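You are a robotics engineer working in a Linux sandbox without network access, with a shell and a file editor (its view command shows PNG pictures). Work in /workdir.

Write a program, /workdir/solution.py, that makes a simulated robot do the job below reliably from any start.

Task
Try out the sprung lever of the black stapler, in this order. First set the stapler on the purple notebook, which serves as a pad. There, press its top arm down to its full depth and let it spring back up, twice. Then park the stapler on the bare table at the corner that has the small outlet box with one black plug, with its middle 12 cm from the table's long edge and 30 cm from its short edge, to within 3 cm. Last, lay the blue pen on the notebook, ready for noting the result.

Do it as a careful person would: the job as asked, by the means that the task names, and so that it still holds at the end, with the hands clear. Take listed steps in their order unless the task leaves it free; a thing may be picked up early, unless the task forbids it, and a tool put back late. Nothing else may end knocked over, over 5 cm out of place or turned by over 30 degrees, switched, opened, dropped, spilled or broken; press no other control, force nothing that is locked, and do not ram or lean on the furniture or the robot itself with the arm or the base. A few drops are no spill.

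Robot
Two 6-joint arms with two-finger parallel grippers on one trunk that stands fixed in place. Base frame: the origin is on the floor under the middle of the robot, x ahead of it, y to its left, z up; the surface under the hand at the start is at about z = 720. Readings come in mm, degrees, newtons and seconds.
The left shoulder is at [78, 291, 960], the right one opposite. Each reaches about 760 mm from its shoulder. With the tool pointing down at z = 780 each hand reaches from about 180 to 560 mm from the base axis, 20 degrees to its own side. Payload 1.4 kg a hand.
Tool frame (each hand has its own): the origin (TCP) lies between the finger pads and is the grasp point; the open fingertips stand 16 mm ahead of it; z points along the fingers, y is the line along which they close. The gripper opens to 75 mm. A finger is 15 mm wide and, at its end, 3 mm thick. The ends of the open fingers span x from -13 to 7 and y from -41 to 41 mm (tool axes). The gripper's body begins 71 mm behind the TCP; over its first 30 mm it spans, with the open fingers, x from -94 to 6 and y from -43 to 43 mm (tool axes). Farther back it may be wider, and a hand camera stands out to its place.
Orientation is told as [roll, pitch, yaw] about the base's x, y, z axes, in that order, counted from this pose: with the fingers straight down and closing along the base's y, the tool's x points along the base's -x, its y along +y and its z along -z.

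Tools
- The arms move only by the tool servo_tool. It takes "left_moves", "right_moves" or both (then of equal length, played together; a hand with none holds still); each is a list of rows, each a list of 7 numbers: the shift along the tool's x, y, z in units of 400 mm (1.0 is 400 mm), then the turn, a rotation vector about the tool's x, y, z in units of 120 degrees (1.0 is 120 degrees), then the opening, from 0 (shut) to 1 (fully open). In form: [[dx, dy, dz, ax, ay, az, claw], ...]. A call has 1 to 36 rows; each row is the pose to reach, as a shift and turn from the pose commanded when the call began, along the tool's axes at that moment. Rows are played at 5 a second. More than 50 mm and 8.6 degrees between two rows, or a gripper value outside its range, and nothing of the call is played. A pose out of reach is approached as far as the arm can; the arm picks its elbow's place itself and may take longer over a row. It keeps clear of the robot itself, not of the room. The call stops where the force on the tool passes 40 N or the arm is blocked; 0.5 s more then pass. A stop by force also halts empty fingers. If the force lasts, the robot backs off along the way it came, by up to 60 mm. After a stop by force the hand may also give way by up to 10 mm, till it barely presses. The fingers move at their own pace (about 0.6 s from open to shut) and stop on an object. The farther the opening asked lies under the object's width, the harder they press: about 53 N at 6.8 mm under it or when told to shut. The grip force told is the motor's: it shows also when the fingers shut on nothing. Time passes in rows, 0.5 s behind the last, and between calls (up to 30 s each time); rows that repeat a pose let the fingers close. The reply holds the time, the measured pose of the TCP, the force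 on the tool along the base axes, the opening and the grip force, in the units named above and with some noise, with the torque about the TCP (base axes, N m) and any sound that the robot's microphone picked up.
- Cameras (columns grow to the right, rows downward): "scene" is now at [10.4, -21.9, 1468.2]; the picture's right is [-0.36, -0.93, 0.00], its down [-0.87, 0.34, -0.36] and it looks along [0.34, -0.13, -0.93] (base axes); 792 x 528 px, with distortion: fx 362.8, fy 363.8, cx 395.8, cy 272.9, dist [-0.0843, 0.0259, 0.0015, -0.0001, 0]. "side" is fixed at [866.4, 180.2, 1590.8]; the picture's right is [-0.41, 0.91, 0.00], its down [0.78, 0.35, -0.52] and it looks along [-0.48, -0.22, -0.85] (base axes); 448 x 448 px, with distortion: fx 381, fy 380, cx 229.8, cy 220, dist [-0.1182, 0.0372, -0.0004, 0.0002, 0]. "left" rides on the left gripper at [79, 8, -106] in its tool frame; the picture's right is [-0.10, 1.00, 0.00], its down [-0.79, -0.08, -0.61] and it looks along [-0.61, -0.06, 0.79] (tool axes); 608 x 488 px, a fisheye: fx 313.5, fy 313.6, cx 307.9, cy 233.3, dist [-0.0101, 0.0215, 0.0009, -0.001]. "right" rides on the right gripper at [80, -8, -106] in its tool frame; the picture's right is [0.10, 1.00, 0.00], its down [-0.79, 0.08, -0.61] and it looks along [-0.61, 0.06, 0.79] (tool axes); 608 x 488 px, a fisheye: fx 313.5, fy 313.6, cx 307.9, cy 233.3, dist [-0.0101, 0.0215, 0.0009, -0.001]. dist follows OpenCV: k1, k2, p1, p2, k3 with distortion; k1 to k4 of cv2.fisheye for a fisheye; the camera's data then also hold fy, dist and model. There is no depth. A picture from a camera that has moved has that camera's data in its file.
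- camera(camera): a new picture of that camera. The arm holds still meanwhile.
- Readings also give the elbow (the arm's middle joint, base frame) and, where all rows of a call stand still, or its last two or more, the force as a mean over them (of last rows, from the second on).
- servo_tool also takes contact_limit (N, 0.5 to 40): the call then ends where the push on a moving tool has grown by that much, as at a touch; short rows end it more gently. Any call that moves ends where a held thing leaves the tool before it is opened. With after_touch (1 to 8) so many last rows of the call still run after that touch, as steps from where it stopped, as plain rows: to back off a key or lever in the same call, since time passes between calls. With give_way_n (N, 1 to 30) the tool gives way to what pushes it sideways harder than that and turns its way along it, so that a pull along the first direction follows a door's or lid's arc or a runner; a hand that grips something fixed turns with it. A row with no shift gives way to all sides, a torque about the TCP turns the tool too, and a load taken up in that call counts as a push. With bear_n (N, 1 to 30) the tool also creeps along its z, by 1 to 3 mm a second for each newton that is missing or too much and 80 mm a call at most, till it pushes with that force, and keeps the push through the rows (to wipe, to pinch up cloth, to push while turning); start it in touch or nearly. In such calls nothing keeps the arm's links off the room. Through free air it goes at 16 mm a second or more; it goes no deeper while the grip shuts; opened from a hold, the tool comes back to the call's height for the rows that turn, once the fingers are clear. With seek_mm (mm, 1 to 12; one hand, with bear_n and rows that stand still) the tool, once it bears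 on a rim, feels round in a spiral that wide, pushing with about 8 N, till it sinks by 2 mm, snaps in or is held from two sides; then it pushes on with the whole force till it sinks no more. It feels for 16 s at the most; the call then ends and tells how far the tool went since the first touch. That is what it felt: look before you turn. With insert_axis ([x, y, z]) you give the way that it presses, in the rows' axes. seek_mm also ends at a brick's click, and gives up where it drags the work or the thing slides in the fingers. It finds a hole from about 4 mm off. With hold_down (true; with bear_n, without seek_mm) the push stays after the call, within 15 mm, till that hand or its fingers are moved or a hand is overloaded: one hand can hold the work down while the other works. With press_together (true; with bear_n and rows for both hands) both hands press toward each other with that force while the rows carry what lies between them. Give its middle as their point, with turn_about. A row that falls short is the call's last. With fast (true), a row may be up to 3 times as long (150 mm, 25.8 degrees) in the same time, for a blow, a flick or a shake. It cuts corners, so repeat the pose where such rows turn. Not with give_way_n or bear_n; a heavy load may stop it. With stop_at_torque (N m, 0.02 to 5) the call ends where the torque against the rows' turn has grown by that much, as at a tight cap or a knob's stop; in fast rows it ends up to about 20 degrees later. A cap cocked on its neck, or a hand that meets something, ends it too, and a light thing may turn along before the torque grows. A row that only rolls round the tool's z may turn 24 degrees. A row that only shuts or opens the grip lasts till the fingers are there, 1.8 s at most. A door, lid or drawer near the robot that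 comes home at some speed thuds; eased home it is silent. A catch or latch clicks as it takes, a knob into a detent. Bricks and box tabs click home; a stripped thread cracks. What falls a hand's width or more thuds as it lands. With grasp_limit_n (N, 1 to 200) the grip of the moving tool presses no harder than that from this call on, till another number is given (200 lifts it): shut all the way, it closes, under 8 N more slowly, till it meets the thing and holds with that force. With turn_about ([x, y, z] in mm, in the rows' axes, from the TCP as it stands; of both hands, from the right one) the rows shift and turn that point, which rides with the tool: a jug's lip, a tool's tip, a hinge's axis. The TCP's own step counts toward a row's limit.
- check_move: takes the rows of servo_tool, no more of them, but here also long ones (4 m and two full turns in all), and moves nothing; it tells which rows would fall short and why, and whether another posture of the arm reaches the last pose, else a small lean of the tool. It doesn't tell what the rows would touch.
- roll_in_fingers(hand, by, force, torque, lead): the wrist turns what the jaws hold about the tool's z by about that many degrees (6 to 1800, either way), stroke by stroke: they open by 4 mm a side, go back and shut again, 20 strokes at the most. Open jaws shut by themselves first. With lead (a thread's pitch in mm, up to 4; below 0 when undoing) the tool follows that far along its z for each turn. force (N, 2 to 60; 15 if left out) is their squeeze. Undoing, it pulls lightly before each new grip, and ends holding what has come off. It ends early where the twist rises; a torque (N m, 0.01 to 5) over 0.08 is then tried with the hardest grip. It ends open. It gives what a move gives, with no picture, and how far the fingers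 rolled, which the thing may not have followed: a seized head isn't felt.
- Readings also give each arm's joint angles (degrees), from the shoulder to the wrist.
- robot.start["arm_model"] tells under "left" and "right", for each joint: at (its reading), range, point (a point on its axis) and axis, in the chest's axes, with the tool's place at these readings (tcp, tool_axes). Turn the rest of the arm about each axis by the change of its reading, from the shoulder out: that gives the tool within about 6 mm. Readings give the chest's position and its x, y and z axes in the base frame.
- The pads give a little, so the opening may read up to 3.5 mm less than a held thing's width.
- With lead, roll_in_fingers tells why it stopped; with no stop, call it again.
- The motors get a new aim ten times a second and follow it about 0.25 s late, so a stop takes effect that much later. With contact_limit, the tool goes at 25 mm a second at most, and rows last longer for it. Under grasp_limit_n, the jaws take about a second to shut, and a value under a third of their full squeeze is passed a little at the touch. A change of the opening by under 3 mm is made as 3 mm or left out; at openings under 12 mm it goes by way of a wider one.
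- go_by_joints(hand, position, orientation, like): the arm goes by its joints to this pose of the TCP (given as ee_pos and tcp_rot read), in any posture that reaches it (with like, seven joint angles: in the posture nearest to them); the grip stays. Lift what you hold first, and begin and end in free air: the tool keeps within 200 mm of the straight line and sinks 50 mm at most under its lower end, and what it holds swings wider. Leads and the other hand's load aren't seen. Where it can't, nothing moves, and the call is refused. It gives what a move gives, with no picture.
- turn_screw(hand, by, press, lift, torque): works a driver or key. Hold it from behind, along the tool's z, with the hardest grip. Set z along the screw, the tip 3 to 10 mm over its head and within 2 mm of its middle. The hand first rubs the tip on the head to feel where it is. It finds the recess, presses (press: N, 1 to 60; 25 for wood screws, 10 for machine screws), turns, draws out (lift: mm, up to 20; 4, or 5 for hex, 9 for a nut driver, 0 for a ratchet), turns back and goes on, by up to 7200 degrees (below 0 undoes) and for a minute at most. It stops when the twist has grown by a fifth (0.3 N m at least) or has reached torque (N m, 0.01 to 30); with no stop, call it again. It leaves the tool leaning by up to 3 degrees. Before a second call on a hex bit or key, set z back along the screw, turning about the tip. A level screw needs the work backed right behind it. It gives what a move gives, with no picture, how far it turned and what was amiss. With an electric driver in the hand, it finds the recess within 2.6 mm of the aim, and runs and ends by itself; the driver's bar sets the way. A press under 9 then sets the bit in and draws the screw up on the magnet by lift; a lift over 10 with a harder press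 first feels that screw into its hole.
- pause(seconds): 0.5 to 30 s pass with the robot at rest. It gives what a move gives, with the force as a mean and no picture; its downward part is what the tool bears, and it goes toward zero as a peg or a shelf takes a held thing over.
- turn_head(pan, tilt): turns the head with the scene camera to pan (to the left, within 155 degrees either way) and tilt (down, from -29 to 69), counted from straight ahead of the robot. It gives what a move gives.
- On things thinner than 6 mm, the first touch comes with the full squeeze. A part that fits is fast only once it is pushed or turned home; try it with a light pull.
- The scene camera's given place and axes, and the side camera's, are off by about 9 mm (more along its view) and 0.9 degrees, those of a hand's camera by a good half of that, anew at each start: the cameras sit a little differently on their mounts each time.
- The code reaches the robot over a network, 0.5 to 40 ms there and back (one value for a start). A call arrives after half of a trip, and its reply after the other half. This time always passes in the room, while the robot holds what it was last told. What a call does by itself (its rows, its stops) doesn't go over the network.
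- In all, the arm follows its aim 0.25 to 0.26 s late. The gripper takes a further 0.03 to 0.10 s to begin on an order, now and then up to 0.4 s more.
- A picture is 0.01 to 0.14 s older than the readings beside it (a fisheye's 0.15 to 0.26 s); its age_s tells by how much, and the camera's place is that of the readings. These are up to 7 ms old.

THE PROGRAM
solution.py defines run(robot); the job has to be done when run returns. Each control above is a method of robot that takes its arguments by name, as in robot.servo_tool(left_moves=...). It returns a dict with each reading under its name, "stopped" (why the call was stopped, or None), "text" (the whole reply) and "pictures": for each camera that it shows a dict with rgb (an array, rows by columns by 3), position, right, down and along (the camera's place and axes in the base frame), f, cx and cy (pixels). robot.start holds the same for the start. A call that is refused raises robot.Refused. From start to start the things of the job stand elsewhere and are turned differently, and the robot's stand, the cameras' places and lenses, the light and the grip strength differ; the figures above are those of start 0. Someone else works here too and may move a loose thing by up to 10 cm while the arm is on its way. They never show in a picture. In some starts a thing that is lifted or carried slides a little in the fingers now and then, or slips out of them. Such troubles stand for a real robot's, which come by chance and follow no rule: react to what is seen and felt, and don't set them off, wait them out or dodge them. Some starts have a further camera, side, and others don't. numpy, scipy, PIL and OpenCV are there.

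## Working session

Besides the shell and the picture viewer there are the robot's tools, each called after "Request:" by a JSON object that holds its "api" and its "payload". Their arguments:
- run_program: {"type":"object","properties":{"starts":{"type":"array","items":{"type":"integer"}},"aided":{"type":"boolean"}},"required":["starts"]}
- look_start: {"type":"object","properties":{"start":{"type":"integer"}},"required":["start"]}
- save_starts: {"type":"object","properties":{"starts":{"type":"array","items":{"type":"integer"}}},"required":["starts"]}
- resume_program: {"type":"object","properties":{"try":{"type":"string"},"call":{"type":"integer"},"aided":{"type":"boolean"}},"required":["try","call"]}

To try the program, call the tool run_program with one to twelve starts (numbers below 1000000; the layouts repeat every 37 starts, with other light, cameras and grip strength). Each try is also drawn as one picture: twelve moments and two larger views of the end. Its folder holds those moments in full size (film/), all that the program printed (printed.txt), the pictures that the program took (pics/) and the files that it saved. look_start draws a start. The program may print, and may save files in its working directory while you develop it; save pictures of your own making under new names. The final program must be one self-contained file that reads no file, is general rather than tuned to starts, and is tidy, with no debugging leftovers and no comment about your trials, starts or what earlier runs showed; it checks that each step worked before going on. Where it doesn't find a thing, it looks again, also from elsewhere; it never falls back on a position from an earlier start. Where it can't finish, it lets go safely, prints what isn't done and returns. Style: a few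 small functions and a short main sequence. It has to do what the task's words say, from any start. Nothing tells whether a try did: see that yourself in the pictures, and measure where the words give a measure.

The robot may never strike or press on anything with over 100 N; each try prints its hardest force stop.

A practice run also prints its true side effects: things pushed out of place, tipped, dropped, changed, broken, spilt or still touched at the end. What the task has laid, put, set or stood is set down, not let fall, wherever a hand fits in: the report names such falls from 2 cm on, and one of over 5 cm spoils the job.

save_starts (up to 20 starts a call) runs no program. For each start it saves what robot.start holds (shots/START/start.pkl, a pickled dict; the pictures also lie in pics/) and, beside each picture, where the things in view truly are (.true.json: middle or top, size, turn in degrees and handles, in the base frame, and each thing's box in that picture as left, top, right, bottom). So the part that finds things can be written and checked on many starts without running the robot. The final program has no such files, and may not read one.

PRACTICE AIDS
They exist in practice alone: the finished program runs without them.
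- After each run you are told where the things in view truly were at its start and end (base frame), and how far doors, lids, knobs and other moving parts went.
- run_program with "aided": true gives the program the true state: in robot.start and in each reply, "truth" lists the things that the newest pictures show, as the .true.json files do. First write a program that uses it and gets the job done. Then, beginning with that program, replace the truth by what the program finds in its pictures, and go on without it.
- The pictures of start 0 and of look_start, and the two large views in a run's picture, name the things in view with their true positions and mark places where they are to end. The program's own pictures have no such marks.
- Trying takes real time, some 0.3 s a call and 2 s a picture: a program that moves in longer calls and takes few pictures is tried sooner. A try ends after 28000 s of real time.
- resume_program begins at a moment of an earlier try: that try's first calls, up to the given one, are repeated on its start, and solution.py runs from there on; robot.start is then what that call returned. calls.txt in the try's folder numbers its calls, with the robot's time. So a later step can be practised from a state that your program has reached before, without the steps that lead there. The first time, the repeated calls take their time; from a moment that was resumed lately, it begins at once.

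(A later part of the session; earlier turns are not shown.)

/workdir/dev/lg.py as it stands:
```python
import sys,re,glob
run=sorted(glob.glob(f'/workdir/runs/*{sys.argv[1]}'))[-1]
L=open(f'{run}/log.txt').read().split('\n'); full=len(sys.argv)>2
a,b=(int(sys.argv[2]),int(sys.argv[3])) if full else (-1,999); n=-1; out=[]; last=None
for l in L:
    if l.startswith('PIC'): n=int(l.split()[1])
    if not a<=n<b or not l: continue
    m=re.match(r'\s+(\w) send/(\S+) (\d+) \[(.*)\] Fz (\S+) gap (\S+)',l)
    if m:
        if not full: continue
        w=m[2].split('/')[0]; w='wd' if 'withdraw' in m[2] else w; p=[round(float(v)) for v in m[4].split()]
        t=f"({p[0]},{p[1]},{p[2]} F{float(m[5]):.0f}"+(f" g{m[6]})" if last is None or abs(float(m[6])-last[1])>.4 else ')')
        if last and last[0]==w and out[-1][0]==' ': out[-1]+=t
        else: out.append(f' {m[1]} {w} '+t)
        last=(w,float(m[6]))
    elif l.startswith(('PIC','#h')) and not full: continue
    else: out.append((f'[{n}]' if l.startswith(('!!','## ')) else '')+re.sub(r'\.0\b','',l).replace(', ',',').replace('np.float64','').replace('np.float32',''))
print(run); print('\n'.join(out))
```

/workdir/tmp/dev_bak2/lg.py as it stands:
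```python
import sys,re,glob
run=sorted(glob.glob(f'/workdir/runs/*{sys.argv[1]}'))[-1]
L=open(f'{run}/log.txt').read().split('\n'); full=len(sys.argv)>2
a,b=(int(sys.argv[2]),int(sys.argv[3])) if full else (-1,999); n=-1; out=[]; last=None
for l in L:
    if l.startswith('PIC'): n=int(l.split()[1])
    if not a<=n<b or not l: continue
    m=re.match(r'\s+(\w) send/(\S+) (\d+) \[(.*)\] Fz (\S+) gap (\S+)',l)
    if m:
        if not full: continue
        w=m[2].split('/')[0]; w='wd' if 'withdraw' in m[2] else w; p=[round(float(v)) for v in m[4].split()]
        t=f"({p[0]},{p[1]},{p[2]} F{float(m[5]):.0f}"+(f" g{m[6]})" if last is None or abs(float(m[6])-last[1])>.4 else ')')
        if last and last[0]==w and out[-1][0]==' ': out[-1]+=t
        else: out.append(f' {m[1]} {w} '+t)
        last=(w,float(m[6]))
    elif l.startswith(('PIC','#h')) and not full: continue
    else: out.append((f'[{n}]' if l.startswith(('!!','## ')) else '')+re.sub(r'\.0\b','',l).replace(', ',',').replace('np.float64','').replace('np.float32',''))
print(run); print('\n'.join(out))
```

Request:
{"api": "run_program", "payload": {"starts": [122,159,196,134,135,136,137,113]}}

```text
start 122: the program ran to its end; ended at 395 s after 289 calls; force stops 0; side effects: none; picture: runs/031_start122/film.png
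truly, at the start (base frame, mm): stapler middle [508.0, -55.0, 736.0], turned -135.0 degrees; notebook middle [317.0, -250.0, 726.0], turned 83.0 degrees; stapler arm middle [507.0, -56.0, 761.0], turned to -0.0 degrees (shut 0.0, open 9.0); table front edge top [166.0, -392.0, 720.0], turned -135.0 degrees; pen middle [745.0, 151.0, 725.0], turned 177.0 degrees; test probe middle [491.0, -293.0, 726.0], turned -135.0 degrees; printed wheel middle [580.0, -229.0, 760.0], turned to 0.0 degrees (shut 0.0, open 360.0); long link middle [373.0, -472.0, 728.0], turned -127.0 degrees; USB cable middle [590.0, -347.0, 735.0]; motor test rig middle [631.0, -178.0, 751.0], turned -135.0 degrees; red meter lead middle [442.0, -463.0, 726.0]; speed knob middle [665.0, -125.0, 752.0], turned to 0.0 degrees (shut 0.0, open 270.0); USB plug middle [672.0, -244.0, 752.0], turned -141.0 degrees; black meter lead middle [693.0, -212.0, 732.0]; meter dial middle [633.0, -414.0, 755.0], turned to 0.0 degrees (shut 0.0, open 270.0); insulated screwdriver middle [220.0, -549.0, 726.0], turned 135.0 degrees
truly, at the end (base frame, mm): stapler middle [542.0, 1.0, 736.0], turned 168.0 degrees; notebook middle [317.0, -250.0, 726.0], turned 83.0 degrees; stapler arm middle [541.0, 2.0, 761.0], turned to -0.0 degrees (shut 0.0, open 9.0); table front edge top [166.0, -392.0, 720.0], turned -135.0 degrees; pen middle [322.0, -223.0, 738.0], turned 108.0 degrees; insulated screwdriver middle [220.0, -549.0, 726.0], turned 135.0 degrees; short link middle [246.0, -587.0, 728.0], turned -155.0 degrees; long link middle [373.0, -472.0, 728.0], turned -127.0 degrees; red meter lead middle [442.0, -463.0, 726.0]; space bar middle [500.0, -598.0, 739.0], slid to -0.0 (shut 0.0, open 2.0); enter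 key middle [409.0, -713.0, 739.0], slid to -0.0 (shut 0.0, open 2.0); circuit board middle [127.0, -679.0, 726.0], turned -130.0 degrees; laptop middle [493.0, -636.0, 729.0], turned -142.0 degrees; cross screwdriver middle [177.0, -785.0, 735.0], turned -131.0 degrees; laptop lid middle [585.0, -756.0, 847.0], turned to 112.1 degrees (shut 0.0, open 130.0); test probe middle [491.0, -293.0, 726.0], turned -135.0 degrees
truly, parts that move: stapler arm turns from 0 (shut) to 9 (open) degrees: -0 at the start, -0 to 9 on the way, -0 at the end; printed wheel turns from 0 (shut) to 360 (open) degrees: 0 at the start, 0 to 0 on the way, 0 at the end; speed knob turns from 0 (shut) to 270 (open) degrees: 0 at the start, 0 to 0 on the way, 0 at the end; meter dial turns from 0 (shut) to 270 (open) degrees: 0 at the start, 0 to 0 on the way, 0 at the end; space bar slides from 0 (shut) to 2 (open) mm: -0 at the start, -0 to -0 on the way, -0 at the end; enter key slides from 0 (shut) to 2 (open) mm: -0 at the start, -0 to -0 on the way, -0 at the end; laptop lid turns from 0 (shut) to 130 (open) degrees: 112.1 at the start, 112.1 to 112.1 on the way, 112.1 at the end; test button slides from 0 (shut) to 2 (open) mm: -0 at the start, -0 to -0 on the way, -0 at the end
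Trouble with the step 'park stapler': the stapler is not where it was expected
Done.

start 159: the program ran to its end; ended at 336 s after 245 calls; force stops 0; side effects: none; picture: runs/031_start159/film.png
truly, at the start (base frame, mm): stapler middle [508.0, -55.0, 736.0], turned -135.0 degrees; notebook middle [317.0, -250.0, 726.0], turned 83.0 degrees; stapler arm middle [507.0, -56.0, 761.0], turned to -0.0 degrees (shut 0.0, open 9.0); table front edge top [166.0, -392.0, 720.0], turned -135.0 degrees; pen middle [745.0, 151.0, 725.0], turned 177.0 degrees; test probe middle [491.0, -293.0, 726.0], turned -135.0 degrees; printed wheel middle [580.0, -229.0, 760.0], turned to 0.0 degrees (shut 0.0, open 360.0); motor test rig middle [631.0, -178.0, 751.0], turned -135.0 degrees; USB cable middle [590.0, -347.0, 735.0]; long link middle [373.0, -472.0, 728.0], turned -127.0 degrees; red meter lead middle [442.0, -463.0, 726.0]; speed knob middle [665.0, -125.0, 752.0], turned to 0.0 degrees (shut 0.0, open 270.0); USB plug middle [672.0, -244.0, 752.0], turned -141.0 degrees; black meter lead middle [693.0, -212.0, 732.0]; meter dial middle [633.0, -414.0, 755.0], turned to 0.0 degrees (shut 0.0, open 270.0); insulated screwdriver middle [220.0, -549.0, 726.0], turned 135.0 degrees
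truly, at the end (base frame, mm): stapler middle [550.0, -7.0, 736.0], turned -150.0 degrees; notebook middle [318.0, -250.0, 726.0], turned 83.0 degrees; stapler arm middle [549.0, -8.0, 761.0], turned to -0.0 degrees (shut 0.0, open 9.0); table front edge top [166.0, -392.0, 720.0], turned -135.0 degrees; pen middle [325.0, -235.0, 738.0], turned 108.0 degrees; insulated screwdriver middle [220.0, -549.0, 726.0], turned 135.0 degrees; short link middle [246.0, -587.0, 728.0], turned -155.0 degrees; long link middle [373.0, -472.0, 728.0], turned -127.0 degrees; red meter lead middle [442.0, -463.0, 726.0]; enter key middle [409.0, -713.0, 739.0], slid to -0.0 (shut 0.0, open 2.0); space bar middle [500.0, -598.0, 739.0], slid to -0.0 (shut 0.0, open 2.0); circuit board middle [127.0, -679.0, 726.0], turned -130.0 degrees; laptop middle [493.0, -636.0, 729.0], turned -142.0 degrees; cross screwdriver middle [177.0, -785.0, 735.0], turned -131.0 degrees; laptop lid middle [585.0, -756.0, 847.0], turned to 112.1 degrees (shut 0.0, open 130.0); test probe middle [491.0, -293.0, 726.0], turned -135.0 degrees
truly, parts that move: stapler arm turns from 0 (shut) to 9 (open) degrees: -0 at the start, -0 to 9 on the way, -0 at the end; printed wheel turns from 0 (shut) to 360 (open) degrees: 0 at the start, 0 to 0 on the way, 0 at the end; speed knob turns from 0 (shut) to 270 (open) degrees: 0 at the start, 0 to 0 on the way, 0 at the end; meter dial turns from 0 (shut) to 270 (open) degrees: 0 at the start, 0 to 0 on the way, 0 at the end; enter key slides from 0 (shut) to 2 (open) mm: -0 at the start, -0 to -0 on the way, -0 at the end; space bar slides from 0 (shut) to 2 (open) mm: -0 at the start, -0 to -0 on the way, -0 at the end; laptop lid turns from 0 (shut) to 130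 (open) degrees: 112.1 at the start, 112.1 to 112.1 on the way, 112.1 at the end; test button slides from 0 (shut) to 2 (open) mm: -0 at the start, -0 to -0 on the way, -0 at the end
Trouble with the step 'lay pen on notebook': the hand does not see the pen where it was
Done.

start 196: the program ran to its end; ended at 381 s after 270 calls; force stops 0; side effects: none; picture: runs/031_start196/film.png
truly, at the start (base frame, mm): stapler middle [508.0, -55.0, 736.0], turned -135.0 degrees; notebook middle [317.0, -250.0, 726.0], turned 83.0 degrees; stapler arm middle [507.0, -56.0, 761.0], turned to -0.0 degrees (shut 0.0, open 9.0); table front edge top [166.0, -392.0, 720.0], turned -135.0 degrees; pen middle [745.0, 151.0, 725.0], turned 177.0 degrees; test probe middle [491.0, -293.0, 726.0], turned -135.0 degrees; printed wheel middle [580.0, -229.0, 760.0], turned to 0.0 degrees (shut 0.0, open 360.0); long link middle [373.0, -472.0, 728.0], turned -127.0 degrees; USB cable middle [590.0, -347.0, 735.0]; red meter lead middle [442.0, -463.0, 726.0]; motor test rig middle [631.0, -178.0, 751.0], turned -135.0 degrees; speed knob middle [665.0, -125.0, 752.0], turned to 0.0 degrees (shut 0.0, open 270.0); USB plug middle [672.0, -244.0, 752.0], turned -141.0 degrees; insulated screwdriver middle [220.0, -549.0, 726.0], turned 135.0 degrees; meter dial middle [633.0, -414.0, 755.0], turned to 0.0 degrees (shut 0.0, open 270.0); black meter lead middle [693.0, -212.0, 732.0]
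truly, at the end (base frame, mm): stapler middle [552.0, -2.0, 736.0], turned -149.0 degrees; notebook middle [317.0, -250.0, 726.0], turned 83.0 degrees; stapler arm middle [551.0, -3.0, 761.0], turned to -0.0 degrees (shut 0.0, open 9.0); table front edge top [166.0, -392.0, 720.0], turned -135.0 degrees; pen middle [321.0, -224.0, 738.0], turned 107.0 degrees; insulated screwdriver middle [220.0, -549.0, 726.0], turned 135.0 degrees; short link middle [246.0, -587.0, 728.0], turned -155.0 degrees; long link middle [373.0, -472.0, 728.0], turned -127.0 degrees; red meter lead middle [442.0, -463.0, 726.0]; space bar middle [500.0, -598.0, 739.0], slid to -0.0 (shut 0.0, open 2.0); enter key middle [409.0, -713.0, 739.0], slid to -0.0 (shut 0.0, open 2.0); circuit board middle [127.0, -679.0, 726.0], turned -130.0 degrees; laptop middle [493.0, -636.0, 729.0], turned -142.0 degrees; cross screwdriver middle [177.0, -785.0, 735.0], turned -131.0 degrees; test probe middle [491.0, -293.0, 726.0], turned -135.0 degrees; laptop lid middle [585.0, -756.0, 847.0], turned to 112.1 degrees (shut 0.0, open 130.0)
truly, parts that move: stapler arm turns from 0 (shut) to 9 (open) degrees: -0 at the start, -0 to 9 on the way, -0 at the end; printed wheel turns from 0 (shut) to 360 (open) degrees: 0 at the start, 0 to 0 on the way, 0 at the end; speed knob turns from 0 (shut) to 270 (open) degrees: 0 at the start, 0 to 0 on the way, 0 at the end; meter dial turns from 0 (shut) to 270 (open) degrees: 0 at the start, 0 to 0 on the way, 0 at the end; enter key slides from 0 (shut) to 2 (open) mm: -0 at the start, -0 to -0 on the way, -0 at the end; space bar slides from 0 (shut) to 2 (open) mm: -0 at the start, -0 to -0 on the way, -0 at the end; laptop lid turns from 0 (shut) to 130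 (open) degrees: 112.1 at the start, 112.1 to 112.1 on the way, 112.1 at the end; test button slides from 0 (shut) to 2 (open) mm: -0 at the start, -0 to -0 on the way, -0 at the end
Trouble with the step 'lay pen on notebook': the hand does not see the pen where it was
Trouble with the step 'lay pen on notebook': the pen has moved
Trouble with the step 'lay pen on notebook': no way found to move the pen
Trouble with the step 'lay pen on notebook': the hand does not see the pen where it was
Done.

start 134: the program ran to its end; ended at 337 s after 257 calls; force stops 0; side effects: none; picture: runs/031_start134/film.png
truly, at the start (base frame, mm): stapler middle [556.0, -29.0, 736.0], turned -135.0 degrees; notebook middle [293.0, -195.0, 726.0], turned 33.0 degrees; stapler arm middle [555.0, -30.0, 761.0], turned to -0.0 degrees (shut 0.0, open 9.0); table front edge top [131.0, -357.0, 720.0], turned -135.0 degrees; pen middle [703.0, 201.0, 725.0], turned -100.0 degrees; printed wheel middle [545.0, -194.0, 760.0], turned to 0.0 degrees (shut 0.0, open 360.0); test probe middle [456.0, -257.0, 726.0], turned -135.0 degrees; motor test rig middle [595.0, -143.0, 751.0], turned -135.0 degrees; USB cable middle [554.0, -312.0, 735.0]; USB plug middle [637.0, -209.0, 752.0], turned -141.0 degrees; speed knob middle [630.0, -90.0, 752.0], turned to 0.0 degrees (shut 0.0, open 270.0); red meter lead middle [406.0, -428.0, 726.0]; long link middle [337.0, -436.0, 728.0], turned -127.0 degrees; black meter lead middle [657.0, -176.0, 732.0]; meter dial middle [597.0, -379.0, 755.0], turned to 0.0 degrees (shut 0.0, open 270.0); wire connector middle [707.0, -325.0, 881.0], turned -147.0 degrees
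truly, at the end (base frame, mm): stapler middle [516.0, 34.0, 736.0], turned -84.0 degrees; notebook middle [293.0, -195.0, 726.0], turned 33.0 degrees; stapler arm middle [516.0, 32.0, 761.0], turned to -0.0 degrees (shut 0.0, open 9.0); table front edge top [131.0, -357.0, 720.0], turned -135.0 degrees; pen middle [304.0, -188.0, 738.0], turned 107.0 degrees; short link middle [210.0, -551.0, 728.0], turned -155.0 degrees; insulated screwdriver middle [185.0, -514.0, 726.0], turned 135.0 degrees; long link middle [337.0, -436.0, 728.0], turned -127.0 degrees; red meter lead middle [406.0, -428.0, 726.0]; space bar middle [464.0, -562.0, 739.0], slid to -0.0 (shut 0.0, open 2.0); enter key middle [373.0, -678.0, 739.0], slid to -0.0 (shut 0.0, open 2.0); laptop middle [458.0, -601.0, 729.0], turned -142.0 degrees; circuit board middle [92.0, -643.0, 726.0], turned -130.0 degrees; laptop lid middle [550.0, -721.0, 847.0], turned to 112.1 degrees (shut 0.0, open 130.0); cross screwdriver middle [141.0, -750.0, 735.0], turned -131.0 degrees; test probe middle [456.0, -257.0, 726.0], turned -135.0 degrees
truly, parts that move: stapler arm turns from 0 (shut) to 9 (open) degrees: -0 at the start, -0 to 9 on the way, -0 at the end; printed wheel turns from 0 (shut) to 360 (open) degrees: 0 at the start, 0 to 0 on the way, 0 at the end; speed knob turns from 0 (shut) to 270 (open) degrees: 0 at the start, 0 to 0 on the way, 0 at the end; meter dial turns from 0 (shut) to 270 (open) degrees: 0 at the start, 0 to 0 on the way, 0 at the end; space bar slides from 0 (shut) to 2 (open) mm: -0 at the start, -0 to -0 on the way, -0 at the end; enter key slides from 0 (shut) to 2 (open) mm: -0 at the start, -0 to -0 on the way, -0 at the end; laptop lid turns from 0 (shut) to 130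 (open) degrees: 112.1 at the start, 112.1 to 112.1 on the way, 112.1 at the end; laptop power key slides from 0 (shut) to 2 (open) mm: -0 at the start, -0 to -0 on the way, -0 at the end
Done.

start 135: the program ran to its end; ended at 326 s after 243 calls; force stops 0; side effects: none; picture: runs/031_start135/film.png
truly, at the start (base frame, mm): stapler middle [617.0, 43.0, 736.0], turned -135.0 degrees; notebook middle [314.0, -133.0, 726.0], turned 1.0 degrees; stapler arm middle [616.0, 42.0, 761.0], turned to -0.0 degrees (shut 0.0, open 9.0); table front edge top [131.0, -357.0, 720.0], turned -135.0 degrees; pen middle [650.0, 199.0, 725.0], turned 22.0 degrees; test probe middle [456.0, -257.0, 726.0], turned -135.0 degrees; printed wheel middle [545.0, -194.0, 760.0], turned to 0.0 degrees (shut 0.0, open 360.0); motor test rig middle [595.0, -143.0, 751.0], turned -135.0 degrees; USB cable middle [554.0, -312.0, 735.0]; long link middle [337.0, -436.0, 728.0], turned -127.0 degrees; speed knob middle [630.0, -90.0, 752.0], turned to 0.0 degrees (shut 0.0, open 270.0); red meter lead middle [406.0, -428.0, 726.0]; USB plug middle [637.0, -209.0, 752.0], turned -141.0 degrees; black meter lead middle [658.0, -176.0, 732.0]
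truly, at the end (base frame, mm): stapler middle [508.0, 37.0, 736.0], turned -71.0 degrees; notebook middle [314.0, -134.0, 726.0], turned 1.0 degrees; stapler arm middle [508.0, 36.0, 761.0], turned to -0.0 degrees (shut 0.0, open 9.0); table front edge top [131.0, -357.0, 720.0], turned -135.0 degrees; pen middle [333.0, -112.0, 738.0], turned -60.0 degrees; short link middle [211.0, -551.0, 728.0], turned -155.0 degrees; insulated screwdriver middle [185.0, -514.0, 726.0], turned 135.0 degrees; long link middle [337.0, -436.0, 728.0], turned -127.0 degrees; enter key middle [373.0, -678.0, 739.0], slid to -0.0 (shut 0.0, open 2.0); red meter lead middle [406.0, -428.0, 726.0]; space bar middle [465.0, -562.0, 739.0], slid to -0.0 (shut 0.0, open 2.0); laptop middle [458.0, -601.0, 729.0], turned -142.0 degrees; circuit board middle [92.0, -643.0, 726.0], turned -130.0 degrees; laptop lid middle [550.0, -720.0, 847.0], turned to 112.1 degrees (shut 0.0, open 130.0); cross screwdriver middle [142.0, -750.0, 735.0], turned -131.0 degrees; solder dispenser middle [219.0, -806.0, 729.0], turned 145.0 degrees
truly, parts that move: stapler arm turns from 0 (shut) to 9 (open) degrees: -0 at the start, -0 to 9 on the way, -0 at the end; printed wheel turns from 0 (shut) to 360 (open) degrees: 0 at the start, 0 to 0 on the way, 0 at the end; speed knob turns from 0 (shut) to 270 (open) degrees: 0 at the start, 0 to 0 on the way, 0 at the end; enter key slides from 0 (shut) to 2 (open) mm: -0 at the start, -0 to -0 on the way, -0 at the end; space bar slides from 0 (shut) to 2 (open) mm: -0 at the start, -0 to -0 on the way, -0 at the end; laptop lid turns from 0 (shut) to 130 (open) degrees: 112.1 at the start, 112.1 to 112.1 on the way, 112.1 at the end; direction switch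 turns from -25 (shut) to 25 (open) degrees: -0 at the start, -0 to -0 on the way, -0 at the end; test button slides from 0 (shut) to 2 (open) mm: -0 at the start, -0 to -0 on the way, -0 at the end
Done.

start 136: the program ran to its end; ended at 324 s after 248 calls; force stops 0; side effects: none; picture: runs/031_start136/film.png
truly, at the start (base frame, mm): stapler middle [493.0, 77.0, 736.0], turned -135.0 degrees; notebook middle [349.0, -199.0, 726.0], turned 98.0 degrees; stapler arm middle [492.0, 76.0, 761.0], turned to -0.0 degrees (shut 0.0, open 9.0); table front edge top [202.0, -357.0, 720.0], turned -135.0 degrees; pen middle [694.0, 195.0, 725.0], turned -142.0 degrees; test probe middle [526.0, -257.0, 726.0], turned -135.0 degrees; printed wheel middle [615.0, -194.0, 760.0], turned to 0.0 degrees (shut 0.0, open 360.0); long link middle [408.0, -436.0, 728.0], turned -127.0 degrees; motor test rig middle [666.0, -143.0, 751.0], turned -135.0 degrees; speed knob middle [701.0, -90.0, 752.0], turned to 0.0 degrees (shut 0.0, open 270.0); USB cable middle [625.0, -312.0, 735.0]; red meter lead middle [477.0, -428.0, 726.0]; USB plug middle [707.0, -209.0, 752.0], turned -141.0 degrees
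truly, at the end (base frame, mm): stapler middle [584.0, 33.0, 736.0], turned -141.0 degrees; notebook middle [349.0, -199.0, 726.0], turned 98.0 degrees; stapler arm middle [583.0, 32.0, 761.0], turned to -0.0 degrees (shut 0.0, open 9.0); table front edge top [202.0, -357.0, 720.0], turned -135.0 degrees; pen middle [340.0, -177.0, 738.0], turned 143.0 degrees; short link middle [281.0, -551.0, 728.0], turned -155.0 degrees; insulated screwdriver middle [255.0, -514.0, 726.0], turned 135.0 degrees; circuit board middle [163.0, -643.0, 726.0], turned -130.0 degrees; long link middle [408.0, -436.0, 728.0], turned -127.0 degrees; enter key middle [444.0, -678.0, 739.0], slid to -0.0 (shut 0.0, open 2.0); cross screwdriver middle [212.0, -750.0, 735.0], turned -131.0 degrees; red meter lead middle [477.0, -428.0, 726.0]; space bar middle [535.0, -562.0, 739.0], slid to -0.0 (shut 0.0, open 2.0); laptop middle [529.0, -601.0, 729.0], turned -142.0 degrees; solder dispenser middle [290.0, -806.0, 729.0], turned 145.0 degrees; laptop lid middle [621.0, -721.0, 847.0], turned to 112.1 degrees (shut 0.0, open 130.0)
truly, parts that move: stapler arm turns from 0 (shut) to 9 (open) degrees: -0 at the start, -0 to 9 on the way, -0 at the end; printed wheel turns from 0 (shut) to 360 (open) degrees: 0 at the start, 0 to 0 on the way, 0 at the end; speed knob turns from 0 (shut) to 270 (open) degrees: 0 at the start, 0 to 0 on the way, 0 at the end; enter key slides from 0 (shut) to 2 (open) mm: -0 at the start, -0 to -0 on the way, -0 at the end; space bar slides from 0 (shut) to 2 (open) mm: -0 at the start, -0 to -0 on the way, -0 at the end; laptop lid turns from 0 (shut) to 130 (open) degrees: 112.1 at the start, 112.1 to 112.1 on the way, 112.1 at the end; test button slides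 from 0 (shut) to 2 (open) mm: -0 at the start, -0 to -0 on the way, -0 at the end; direction switch turns from -25 (shut) to 25 (open) degrees: -0 at the start, -0 to -0 on the way, -0 at the end
Done.

start 137: the program ran to its end; ended at 325 s after 247 calls; force stops 0; side effects: none; picture: runs/031_start137/film.png
truly, at the start (base frame, mm): stapler middle [445.0, -34.0, 736.0], turned -135.0 degrees; notebook middle [262.0, -189.0, 726.0], turned 116.0 degrees; stapler arm middle [444.0, -35.0, 761.0], turned to -0.0 degrees (shut 0.0, open 9.0); table front edge top [96.0, -322.0, 720.0], turned -135.0 degrees; pen middle [603.0, 171.0, 725.0], turned -175.0 degrees; test probe middle [420.0, -222.0, 726.0], turned -135.0 degrees; printed wheel middle [509.0, -158.0, 760.0], turned to 0.0 degrees (shut 0.0, open 360.0); motor test rig middle [560.0, -107.0, 751.0], turned -135.0 degrees; USB cable middle [519.0, -276.0, 735.0]; long link middle [302.0, -401.0, 728.0], turned -127.0 degrees; red meter lead middle [371.0, -392.0, 726.0]; speed knob middle [595.0, -54.0, 752.0], turned to 0.0 degrees (shut 0.0, open 270.0); USB plug middle [601.0, -173.0, 752.0], turned -141.0 degrees; black meter lead middle [622.0, -141.0, 732.0]; meter dial middle [562.0, -344.0, 755.0], turned to 0.0 degrees (shut 0.0, open 270.0); wire connector middle [672.0, -290.0, 881.0], turned -147.0 degrees
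truly, at the end (base frame, mm): stapler middle [468.0, 81.0, 736.0], turned -71.0 degrees; notebook middle [263.0, -189.0, 726.0], turned 116.0 degrees; stapler arm middle [468.0, 80.0, 761.0], turned to -0.0 degrees (shut 0.0, open 9.0); table front edge top [96.0, -322.0, 720.0], turned -135.0 degrees; pen middle [273.0, -169.0, 739.0], turned 74.0 degrees; enter key middle [338.0, -642.0, 739.0], slid to -0.0 (shut 0.0, open 2.0); short link middle [175.0, -516.0, 728.0], turned -155.0 degrees; space bar middle [429.0, -527.0, 739.0], slid to -0.0 (shut 0.0, open 2.0); laptop middle [423.0, -565.0, 729.0], turned -142.0 degrees; insulated screwdriver middle [149.0, -478.0, 726.0], turned 135.0 degrees; long link middle [302.0, -401.0, 728.0], turned -127.0 degrees; laptop lid middle [515.0, -685.0, 847.0], turned to 112.1 degrees (shut 0.0, open 130.0); red meter lead middle [371.0, -392.0, 726.0]; cross screwdriver middle [106.0, -714.0, 735.0], turned -131.0 degrees; circuit board middle [57.0, -608.0, 726.0], turned -130.0 degrees; solder dispenser middle [184.0, -770.0, 729.0], turned 145.0 degrees
truly, parts that move: stapler arm turns from 0 (shut) to 9 (open) degrees: -0 at the start, -0 to 9 on the way, -0 at the end; printed wheel turns from 0 (shut) to 360 (open) degrees: 0 at the start, 0 to 0 on the way, 0 at the end; speed knob turns from 0 (shut) to 270 (open) degrees: 0 at the start, 0 to 0 on the way, 0 at the end; meter dial turns from 0 (shut) to 270 (open) degrees: 0 at the start, 0 to 0 on the way, 0 at the end; enter key slides from 0 (shut) to 2 (open) mm: -0 at the start, -0 to -0 on the way, -0 at the end; space bar slides from 0 (shut) to 2 (open) mm: -0 at the start, -0 to -0 on the way, -0 at the end; laptop lid turns from 0 (shut) to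 130 (open) degrees: 112.1 at the start, 112.1 to 112.1 on the way, 112.1 at the end; direction switch turns from -25 (shut) to 25 (open) degrees: -0 at the start, -0 to -0 on the way, -0 at the end
Done.

start 113: the program ran to its end; ended at 449 s after 331 calls; force stops 0; side effects: none; picture: runs/031_start113/film.png
truly, at the start (base frame, mm): stapler middle [515.0, -132.0, 736.0], turned -135.0 degrees; notebook middle [286.0, -287.0, 726.0], turned -67.0 degrees; stapler arm middle [514.0, -133.0, 761.0], turned to -0.0 degrees (shut 0.0, open 9.0); pen middle [586.0, 56.0, 725.0], turned 132.0 degrees; test probe middle [456.0, -328.0, 726.0], turned -135.0 degrees; printed wheel middle [545.0, -264.0, 760.0], turned to 0.0 degrees (shut 0.0, open 360.0); long link middle [337.0, -507.0, 728.0], turned -127.0 degrees; red meter lead middle [406.0, -498.0, 726.0]; USB cable middle [554.0, -383.0, 735.0]; motor test rig middle [595.0, -214.0, 751.0], turned -135.0 degrees; USB plug middle [637.0, -279.0, 752.0], turned -141.0 degrees; speed knob middle [630.0, -160.0, 752.0], turned to 0.0 degrees (shut 0.0, open 270.0); meter dial middle [597.0, -450.0, 755.0], turned to 0.0 degrees (shut 0.0, open 270.0); insulated screwdriver middle [185.0, -584.0, 726.0], turned 135.0 degrees; black meter lead middle [657.0, -247.0, 732.0]; wire connector middle [707.0, -396.0, 881.0], turned -147.0 degrees
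truly, at the end (base frame, mm): stapler middle [521.0, -41.0, 736.0], turned -130.0 degrees; notebook middle [286.0, -287.0, 726.0], turned -67.0 degrees; stapler arm middle [520.0, -42.0, 761.0], turned to -0.0 degrees (shut 0.0, open 9.0); table front edge top [131.0, -428.0, 720.0], turned -135.0 degrees; pen middle [303.0, -278.0, 737.0], turned 107.0 degrees; long link middle [337.0, -507.0, 728.0], turned -127.0 degrees; insulated screwdriver middle [185.0, -584.0, 726.0], turned 135.0 degrees; short link middle [210.0, -622.0, 728.0], turned -155.0 degrees; red meter lead middle [406.0, -498.0, 726.0]; space bar middle [464.0, -633.0, 739.0], slid to -0.0 (shut 0.0, open 2.0); laptop middle [458.0, -672.0, 729.0], turned -142.0 degrees; enter key middle [373.0, -748.0, 739.0], slid to -0.0 (shut 0.0, open 2.0); test probe middle [456.0, -328.0, 726.0], turned -135.0 degrees; circuit board middle [92.0, -714.0, 726.0], turned -130.0 degrees; USB cable middle [554.0, -383.0, 735.0]; meter dial middle [597.0, -450.0, 755.0], turned to 0.0 degrees (shut 0.0, open 270.0)
truly, parts that move: stapler arm turns from 0 (shut) to 9 (open) degrees: -0 at the start, -0 to 9 on the way, -0 at the end; printed wheel turns from 0 (shut) to 360 (open) degrees: 0 at the start, 0 to 0 on the way, -0 at the end; speed knob turns from 0 (shut) to 270 (open) degrees: 0 at the start, 0 to 0 on the way, 0 at the end; meter dial turns from 0 (shut) to 270 (open) degrees: 0 at the start, 0 to 0 on the way, 0 at the end; space bar slides from 0 (shut) to 2 (open) mm: -0 at the start, -0 to -0 on the way, -0 at the end; enter key slides from 0 (shut) to 2 (open) mm: -0 at the start, -0 to -0 on the way, -0 at the end; laptop lid turns from 0 (shut) to 130 (open) degrees: 112.1 at the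 start, 112.1 to 112.1 on the way, 112.1 at the end; test button slides from 0 (shut) to 2 (open) mm: -0 at the start, -0 to -0 on the way, -0 at the end
Trouble with the step 'set stapler on notebook': the stapler is not where it was expected
Trouble with the step 'set stapler on notebook': the stapler has moved
Trouble with the step 'set stapler on notebook': the stapler slid in the fingers and was set down to be gripped anew
Done.
```

```bash
cd /workdir/dev; ls; cat build.sh; wc -l p*.py; python3 lg.py 031_start159 | head -80
```

```text
aided_eyes.py
bak1
brief.py
build.sh
common.py
debug.py
ds.py
ed.py
fit_model.py
goal.py
kin.py
lg.py
lib0.py
p0_head.py
p1_arm.py
p2_old.py
p2_plan.py
p3_vision.py
p4_old.py
p4_task.py
t_bias.py
t_cal.py
t_cal2.py
t_chain.py
t_clutter.py
t_crowd.py
t_crowd_lib.py
t_down.py
t_dz.py
t_elbow.py
t_far.py
t_flip.py
t_flip2.py
t_gaps.py
t_hand.py
t_head.py
t_held.py
t_hem.py
t_maps.py
t_margins.py
t_moves.py
t_nb.py
t_plan.py
t_plan_all.py
t_press.py
t_reach.py
t_scene.py
vis0.py
vlib.py
x_cal.py
x_hem.py
x_hid.py
x_nopress.py
x_short.py
x_slide.py
x_stuck.py
#!/bin/bash
cd /workdir/dev
cat p0_head.py p1_arm.py p2_plan.py p3_vision.py p4_task.py "$@" > ../solution.py
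python3 -m py_compile ../solution.py && rm -rf ../__pycache__ && wc -l ../solution.py
   85 p0_head.py
  176 p1_arm.py
  189 p2_old.py
  200 p2_plan.py
  421 p3_vision.py
  149 p4_old.py
  255 p4_task.py
 1475 total
/workdir/runs/031_start159
# mount [-0.  -0.8 -0.3  3.  -4.   9.4]
# survey notebook(318,-247,720 y172)[0.94] stapler(511,-56,720 y44)[0.72,0.3] pen(755,149,720 y177)[0.57,0.27] park [552.   -0.2] bias [0. 0.] [0. 0.] perr 69
[4]## STEP set_stapler_on_notebook presses 0
# plan stapler ('right',[0,18,0,-5,0],'(318,-247,733 y24)',43)
# fit stapler (511,-56,720 y44)->(514,-46,720 y49) s7319 c0.89 [ 0.6  2.3 -2.9]
# fit stapler (511,-56,720 y-136)->(509,-50,720 y-131) s7020 c0.87 [-1.4  4.6 -1.3]
# fit stapler (514,-46,719 y49)->(516,-50,719 y50) s14274 c0.80 [0.  1.7 2.3]
# fit stapler (516,-50,721 y50)->(514,-49,721 y50) s20797 c0.62 [1.1 1.7 2.3]
# fit notebook (321,-242,720 y172)->(319,-256,720 y177) s39238 c0.47 [1.  1.4 2.4]
# survey notebook(318,-247,720 y172)[0.83] stapler(323,-244,733 y18)[0.78,0.3] pen(755,149,720 y177)[0.59,0.25] park [552.   -0.2] bias [0. 0.] [0. 0.] perr 335
[21]## STEP press_stapler_twice presses 0
# press right [0,10,0,18,0]
# fit stapler (323,-244,733 y18)->(324,-244,733 y23) s10517 c0.94 [ 0.4  2.5 -5.2]
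# fit stapler (323,-244,733 y-162)->(320,-245,733 y-157) s10114 c0.93 [-0.4  4.8 -4.2]
# fit stapler (324,-244,731 y23)->(327,-245,731 y24) s14989 c0.80 [-0.1  1.9  0.4]
# fit stapler (327,-245,732 y24)->(328,-246,732 y24) s14957 c0.80 [-0.3  1.5 -0.8]
# fit stapler (328,-246,732 y24)->(328,-246,732 y23) s14953 c0.79 [0.7 1.5 0.1]
# survey notebook(318,-247,720 y172)[0.83] stapler(323,-244,733 y18)[0.78,0.3] pen(754,149,720 y177)[0.58,0.25] park [552.   -0.2] bias [0. 0.] [0. 0.] perr 335
[26]## STEP park_stapler presses 2
# plan stapler ('right',[20,25,0,8,0],'(552,-0,720 y36)',43)
# fit stapler (323,-244,733 y18)->(327,-242,733 y23) s9612 c0.88 [2.4 1.2 1.1]
# fit stapler (323,-244,733 y-162)->(322,-250,733 y-156) s8723 c0.82 [-3.1  4.1  0.9]
# fit stapler (327,-242,733 y23)->(327,-243,733 y24) s20126 c0.78 [2.3 1.9 2.5]
# fit stapler (327,-243,735 y24)->(328,-243,735 y24) s26779 c0.70 [1.6 1.2 0.7]
# survey notebook(318,-247,720 y172)[0.94] stapler(556,-8,720 y-152)[0.73,0.3] pen(754,149,720 y177)[0.58,0.26] park [552.   -0.2] bias [0. 0.] [0. 0.] perr 9
[44]## STEP lay_pen_on_notebook presses 2
# plan pen ('left',[180,49,0,52,6],'(318,-247,733 y108)',86)
# fit pen (754,149,720 y177)->(752,170,720 y180) s363 c0.29 [-1.7  3.3 32.1]
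# fit pen (754,149,720 y-3)->(751,197,720 y0) s-13 c0.05 [-1.1  0.1  0.7]
# fit pen (801,141,720 y0)->(797,145,720 y-2) s294 c0.62 [0.  1.4 4.7]
# fit pen (801,141,720 y-180)->(749,158,720 y159) s400 c0.22 [-3.7  4.6 27.2]
[45]!! first_look the hand does not see the pen where it was
# survey notebook(318,-247,720 y172)[0.94] stapler(556,-8,720 y-152)[0.73,0.3] pen(755,149,720 y177)[0.58,0.24] park [552.   -0.2] bias [0. 0.] [0. 0.] perr 9
[46]## STEP lay_pen_on_notebook presses 2
# plan pen ('left',[168,45,0,52,5],'(318,-247,733 y108)',86)
# fit pen (755,149,720 y177)->(768,141,720 y177) s583 c0.84 [ 0.1  1.2 -5. ]
# fit pen (755,149,720 y-3)->(745,205,720 y-15) s32 c0.37 [-1.5  2.3  5.7]
# fit pen (768,141,719 y177)->(755,144,719 y176) s1255 c0.71 [0.  1.  3.4]
# fit pen (755,144,722 y176)->(740,149,722 y176) s825 c0.43 [1.1 5.2 0.7]
# fit notebook (320,-248,720 y172)->(312,-249,720 y173) s27078 c0.79 [ 1.2  1.1 -0.5]
# survey notebook(318,-247,720 y172)[0.92] stapler(556,-8,720 y-152)[0.73,0.3] pen(327,-238,733 y108)[0.74,0.26] park [552.   -0.2] bias [0. 0.] [0. 0.] perr 9
[51]## STEP None presses 2
```

```bash
cd /workdir/dev; cat p0_head.py p1_arm.py
```

```text
"""Try out the stapler on the notebook, park it at the table's corner, lay the pen on the notebook.

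The head's camera surveys the table before every step and so also checks the step before it; a
hand's camera guides the last stretch. Lengths are in mm, angles in degrees, forces in N, and
places are in the robot's base frame.
"""
from collections import Counter
from contextlib import suppress
from itertools import product
from typing import NamedTuple

import cv2
import numpy as np
from scipy.ndimage import maximum_filter1d
from scipy.optimize import least_squares
from scipy.spatial.transform import Rotation

TABLE = 720.0
UP = np.array([0.0, 0.0, 1.0])
SIZE = {"notebook": (210, 155, 13), "stapler": (150, 38, 56), "pen": (142, 10, 10)}
PARK_FROM_SHORT_EDGE, PARK_FROM_LONG_EDGE = 300, 120


class Trouble(Exception):
    """A step did not work out."""


class Place(NamedTuple):
    """Middle of a thing's underside, and the heading of its long axis; also arrays of them."""
    at: np.ndarray
    yaw: float


class Corner(NamedTuple):
    """The table's corner, with the directions along its long edge and into the table."""
    at: np.ndarray
    along: np.ndarray
    inward: np.ndarray

    def parking(self):
        return self.at + PARK_FROM_SHORT_EDGE * self.along + PARK_FROM_LONG_EDGE * self.inward

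    def distances(self, points):
        """Distances of points from the short and from the long edge."""
        return (points - self.at) @ np.array([self.along, self.inward]).T

    def holds(self, points):
        return self.distances(points).min(-1) > -14


def heading(yaw):
    a = np.radians(yaw)
    return np.stack([np.cos(a), np.sin(a), 0 * a], -1)


def wrap(angle, period=360):
    return (angle + period / 2) % period - period / 2


def apart(a, b):
    return np.linalg.norm((a - b)[..., :2], axis=-1)


def in_frame(place, points):
    """Points as (along, across, up) of a place."""
    return (points - place.at) @ np.array([heading(place.yaw), heading(place.yaw + 90), UP]).T


def placed(place, points):
    """Points that are given as (along, across, up) of a place, or of each of many."""
    axes = np.stack(np.broadcast_arrays(heading(place.yaw), heading(place.yaw + 90), UP), -2)
    return place.at[..., None, :] + points @ axes


def outline(name, place):
    """Points round a thing's underside."""
    length, width, _ = SIZE[name]
    return placed(place, np.array(list(product(np.linspace(-length, length, 7), (-width, width), [0]))) / 2)


def margin_on(notebook, points):
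    """How far points lie inside the notebook's edges."""
    return (np.array(SIZE["notebook"][:2]) / 2 - np.abs(in_frame(notebook, points))[..., :2]).min(-1)


# ---------------------------------------------------------------- arms

JOINTS = [0, 1, 3, 4, 5, 6]
FRICTION = np.array([0.25, 0.75, 0.35, 0.25, 0.3, 0.25])   # how far a joint trails its aim
ASIDE = np.array([-45.0, 10, 88, 70, 90, 0])               # posture clear of the head's view
BENT_ELBOW = 23                                            # straighter, its friction reads as a great force
DOWN = np.diag([-1.0, 1, -1])
FULL_OPENING = 75


def attitude(yaw, pitch, roll=0):
    """Tool axes: closing across `yaw`, fingers leaning along it by pitch and about it by roll."""
    angles = np.stack(np.broadcast_arrays(yaw, roll, -np.asarray(pitch)), -1)
    return Rotation.from_euler("ZXY", angles, degrees=True).as_matrix() @ DOWN


def turn_between(a, b):
    """Rotation vector (base axes, radians) that takes axes a to axes b."""
    return Rotation.from_matrix(b @ np.swapaxes(a, -1, -2)).as_rotvec()


class Arm:
    """One arm: its kinematics, its last readings and moves that are corrected by them."""

    def __init__(self, robot, name):
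        self.robot, self.name = robot, name
        model, chest = robot.start["arm_model"][name], np.array(robot.start["chest position"])
        self.zero, self.limits, points, axes = (
            np.array(model[key], float)[JOINTS] for key in ("at", "range", "point", "axis"))
        self.limits[2, 0] = BENT_ELBOW
        self.points, self.axes = points + chest, axes / np.linalg.norm(axes, axis=1)[:, None]
        self.tcp = model["tcp"] + chest
        self.tool = Rotation.from_matrix(np.transpose(model["tool_axes"])).as_matrix()
        self.lead, self.opening, self.holding = np.zeros(6), FULL_OPENING, False
        self.begin_afresh()
        self.read(robot.start)

    def begin_afresh(self):
        """Forget what only served the retries of one step."""
        self.bias = np.zeros(3)     # from where the head sees the thing to where this hand finds it
        self.tried = []             # attitudes in which the hand has gone for it

    def read(self, reply):
        self.p, self.gap = np.array(reply[self.name + "_ee_pos"]), reply[self.name + "_finger_gap"]
        self.R = Rotation.from_euler("xyz", reply[self.name + "_tcp_rot"], degrees=True).as_matrix() @ DOWN
        self.push = reply[self.name + "_force"][2]
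        joints = np.array(reply[self.name + "_joint angles"])[JOINTS]
        q, ok = self.inverse(self.p[None], self.R[None], joints, steps=3)
        self.q = q[0] if ok[0] else joints

    def forward(self, q):
        """TCP places, tool axes and Jacobians (per radian) for rows of joint angles."""
        R, shift = np.tile(np.eye(3), (len(q), 1, 1)), np.zeros((len(q), 3))
        axes, points = [], []
        for axis, point, angle in zip(self.axes, self.points, np.radians(q - self.zero).T):
            axes.append(R @ axis)
            points.append(R @ point + shift)
            R = R @ Rotation.from_rotvec(angle[:, None] * axis).as_matrix()
            shift = points[-1] - R @ point
        p, axes = R @ self.tcp + shift, np.stack(axes, 1)
        jacobian = np.concatenate([np.cross(axes, p[:, None] - np.stack(points, 1)), 200 * axes], 2)
        return p, R @ self.tool, np.swapaxes(jacobian, 1, 2)

    def inverse(self, p, R, seed=(20, 40, 90, 20, 90, 0), steps=16):
        """Joint angles for rows of poses, and which of them are in reach."""
        q = np.broadcast_to(np.array(seed, float), (len(p), 6))
        for _ in range(steps):
            now_p, now_R, J = self.forward(q)
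            miss = np.concatenate([p - now_p, 200 * turn_between(now_R, R)], 1)
            Jt = np.swapaxes(J, 1, 2)
            change = np.degrees(np.linalg.solve(Jt @ J + 20 * np.eye(6), Jt @ miss[..., None])[..., 0])
            change /= np.maximum(1, np.abs(change).max(1, keepdims=True) / 25)
            q = np.clip(q + change, *self.limits.T)
        return q, np.linalg.norm(miss, axis=1) < 1.5

    def play(self, path, pace):
        """Follow joint postures from the first on, `pace` mm a row, ahead of each joint by its friction."""
        aims = [path[0] + self.lead]
        for before, q in zip(path, path[1:]):
            self.lead = np.clip(self.lead + 3 * (q - before), -FRICTION, FRICTION)
            aims.append(q + self.lead)
        p, R, _ = self.forward(np.array(aims))
        lengths = np.maximum(np.linalg.norm(np.diff(p, axis=0), axis=1) / pace,
                             np.linalg.norm(turn_between(R[:-1], R[1:]), axis=1) / 0.11)
        marks = np.r_[0, np.cumsum(lengths + 1e-6)]
        ticks = np.linspace(0, marks[-1], int(marks[-1]) + 2)
        p, R, _ = self.forward(np.transpose([np.interp(ticks, marks, a) for a in np.transpose(aims)]))
        for i in range(0, len(p) - 1, 34):
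            shifts = (p[i + 1:i + 35] - p[i]) @ R[i] / 400
            turns = Rotation.from_matrix(R[i].T @ R[i + 1:i + 35]).as_rotvec(degrees=True) / 120
            rows = np.c_[shifts, turns, np.full(len(shifts), self.opening / FULL_OPENING)].tolist()
            self.send(rows + rows[-1:] * 2)

    def send(self, rows):
        reply = self.robot.servo_tool(**{self.name + "_moves": rows})
        self.read(reply)
        if self.holding and self.gap < 3:
            self.holding = False
            raise Trouble("it slipped out of the fingers")
        if reply["stopped"]:
            self.lead = np.zeros(6)
            raise Trouble(f"the {self.name} arm was stopped: {reply['stopped']}")

    def swing(self, *postures):
        """Go through postures by the joints, in free air."""
        self.play(np.concatenate([np.linspace(a, b, 21) for a, b in zip([self.q, *postures], postures)]), 40)
        if np.abs(self.q - postures[-1]).max() > 12:
            raise Trouble(f"the {self.name} arm did not get through its swing")

    def line(self, p, R, step):
        """Joint postures, about `step` mm apart, on the straight way to a pose as far as it is in reach."""
        share = np.linspace(0, 1, int(np.linalg.norm(p - self.p) / step) + 2)[1:, None]
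        turns = Rotation.from_rotvec(share * turn_between(self.R, R)).as_matrix()
        q, ok = self.inverse(self.p + share * (p - self.p), turns @ self.R, self.q)
        return np.r_[[self.q], q[np.logical_and.accumulate(ok)]]

    def glide(self, p, R, pace=20):
        path = self.line(p, R, 12)
        if len(path) > 1:
            self.play(path, pace)

    def move(self, p, R, within=2.5, pace=20):
        """Go straight to a pose and correct until the readings agree with it, but don't insist."""
        misses = []
        while len(misses) < 4 and sum(misses[1:]) < 7 and min(misses, default=within) >= within:
            self.glide(p, R, pace)
            misses.append(np.linalg.norm(p - self.p))
        if misses[-1] > within + 12:
            raise Trouble(f"the {self.name} hand did not get where it was sent")

    def fingers(self, opening):
        self.opening = opening
        self.send([[0, 0, 0, 0, 0, 0, opening / FULL_OPENING]] * 5)

    def sink(self, p, R, force, give, step=2.5):
        """Feel the way down to p. True if something bears `force`, holds the hand up by `give` or stalls it."""
        path = self.line(np.r_[p[:2], p[2] - give - step], R, step)
        aims, pushes, heights, strained = self.forward(path)[0][1:, 2], [], [], False
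        for k in range(len(aims)):
            self.play(path[k:k + 2], pace=10)
            pushes.append(self.push)
            heights.append(self.p[2])
            load = self.push - min(np.mean(pushes[:3]), 2.0)
            lag = heights[k] - aims[k] - max(heights[0] - aims[0] - step / 2, 0)
            stalled = k >= 5 and heights[k - 5] - heights[k] < step
            if stalled or lag > give or load > 1.8 * force or (strained and load > force):
                return True
            if heights[k] < p[2] + step / 2:
                return False
            strained = load > force
        return True

    def reach(self, p, R):
        """From aside to a pose near the table, coming down from the shoulder."""
        self.tried.append(R)
        high = self.inverse(p[None], R[None])[0][0] - [0, 8, 0, 0, 0, 0]
        self.swing(np.r_[high[0], ASIDE[1:]], high)
        self.move(p, R, within=6)

    def withdraw(self):
        """Lift the hand clear of the things and swing it aside. What it still holds is set down first."""
        if self.holding:
            self.sink(np.r_[self.p[:2], TABLE], self.R, force=4, give=7)
        if self.gap > self.opening + 2:
            self.let_go()
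        if np.abs(self.q - ASIDE).max() > 6:
            if self.p[2] < TABLE + 110:
                self.glide(np.r_[self.p[:2], TABLE + 130], self.R)
            self.opening = FULL_OPENING
            self.swing(np.r_[self.q[0], ASIDE[1:]], ASIDE)

    def let_go(self):
        self.holding = False
        self.fingers(min(self.gap + 24, FULL_OPENING))
```

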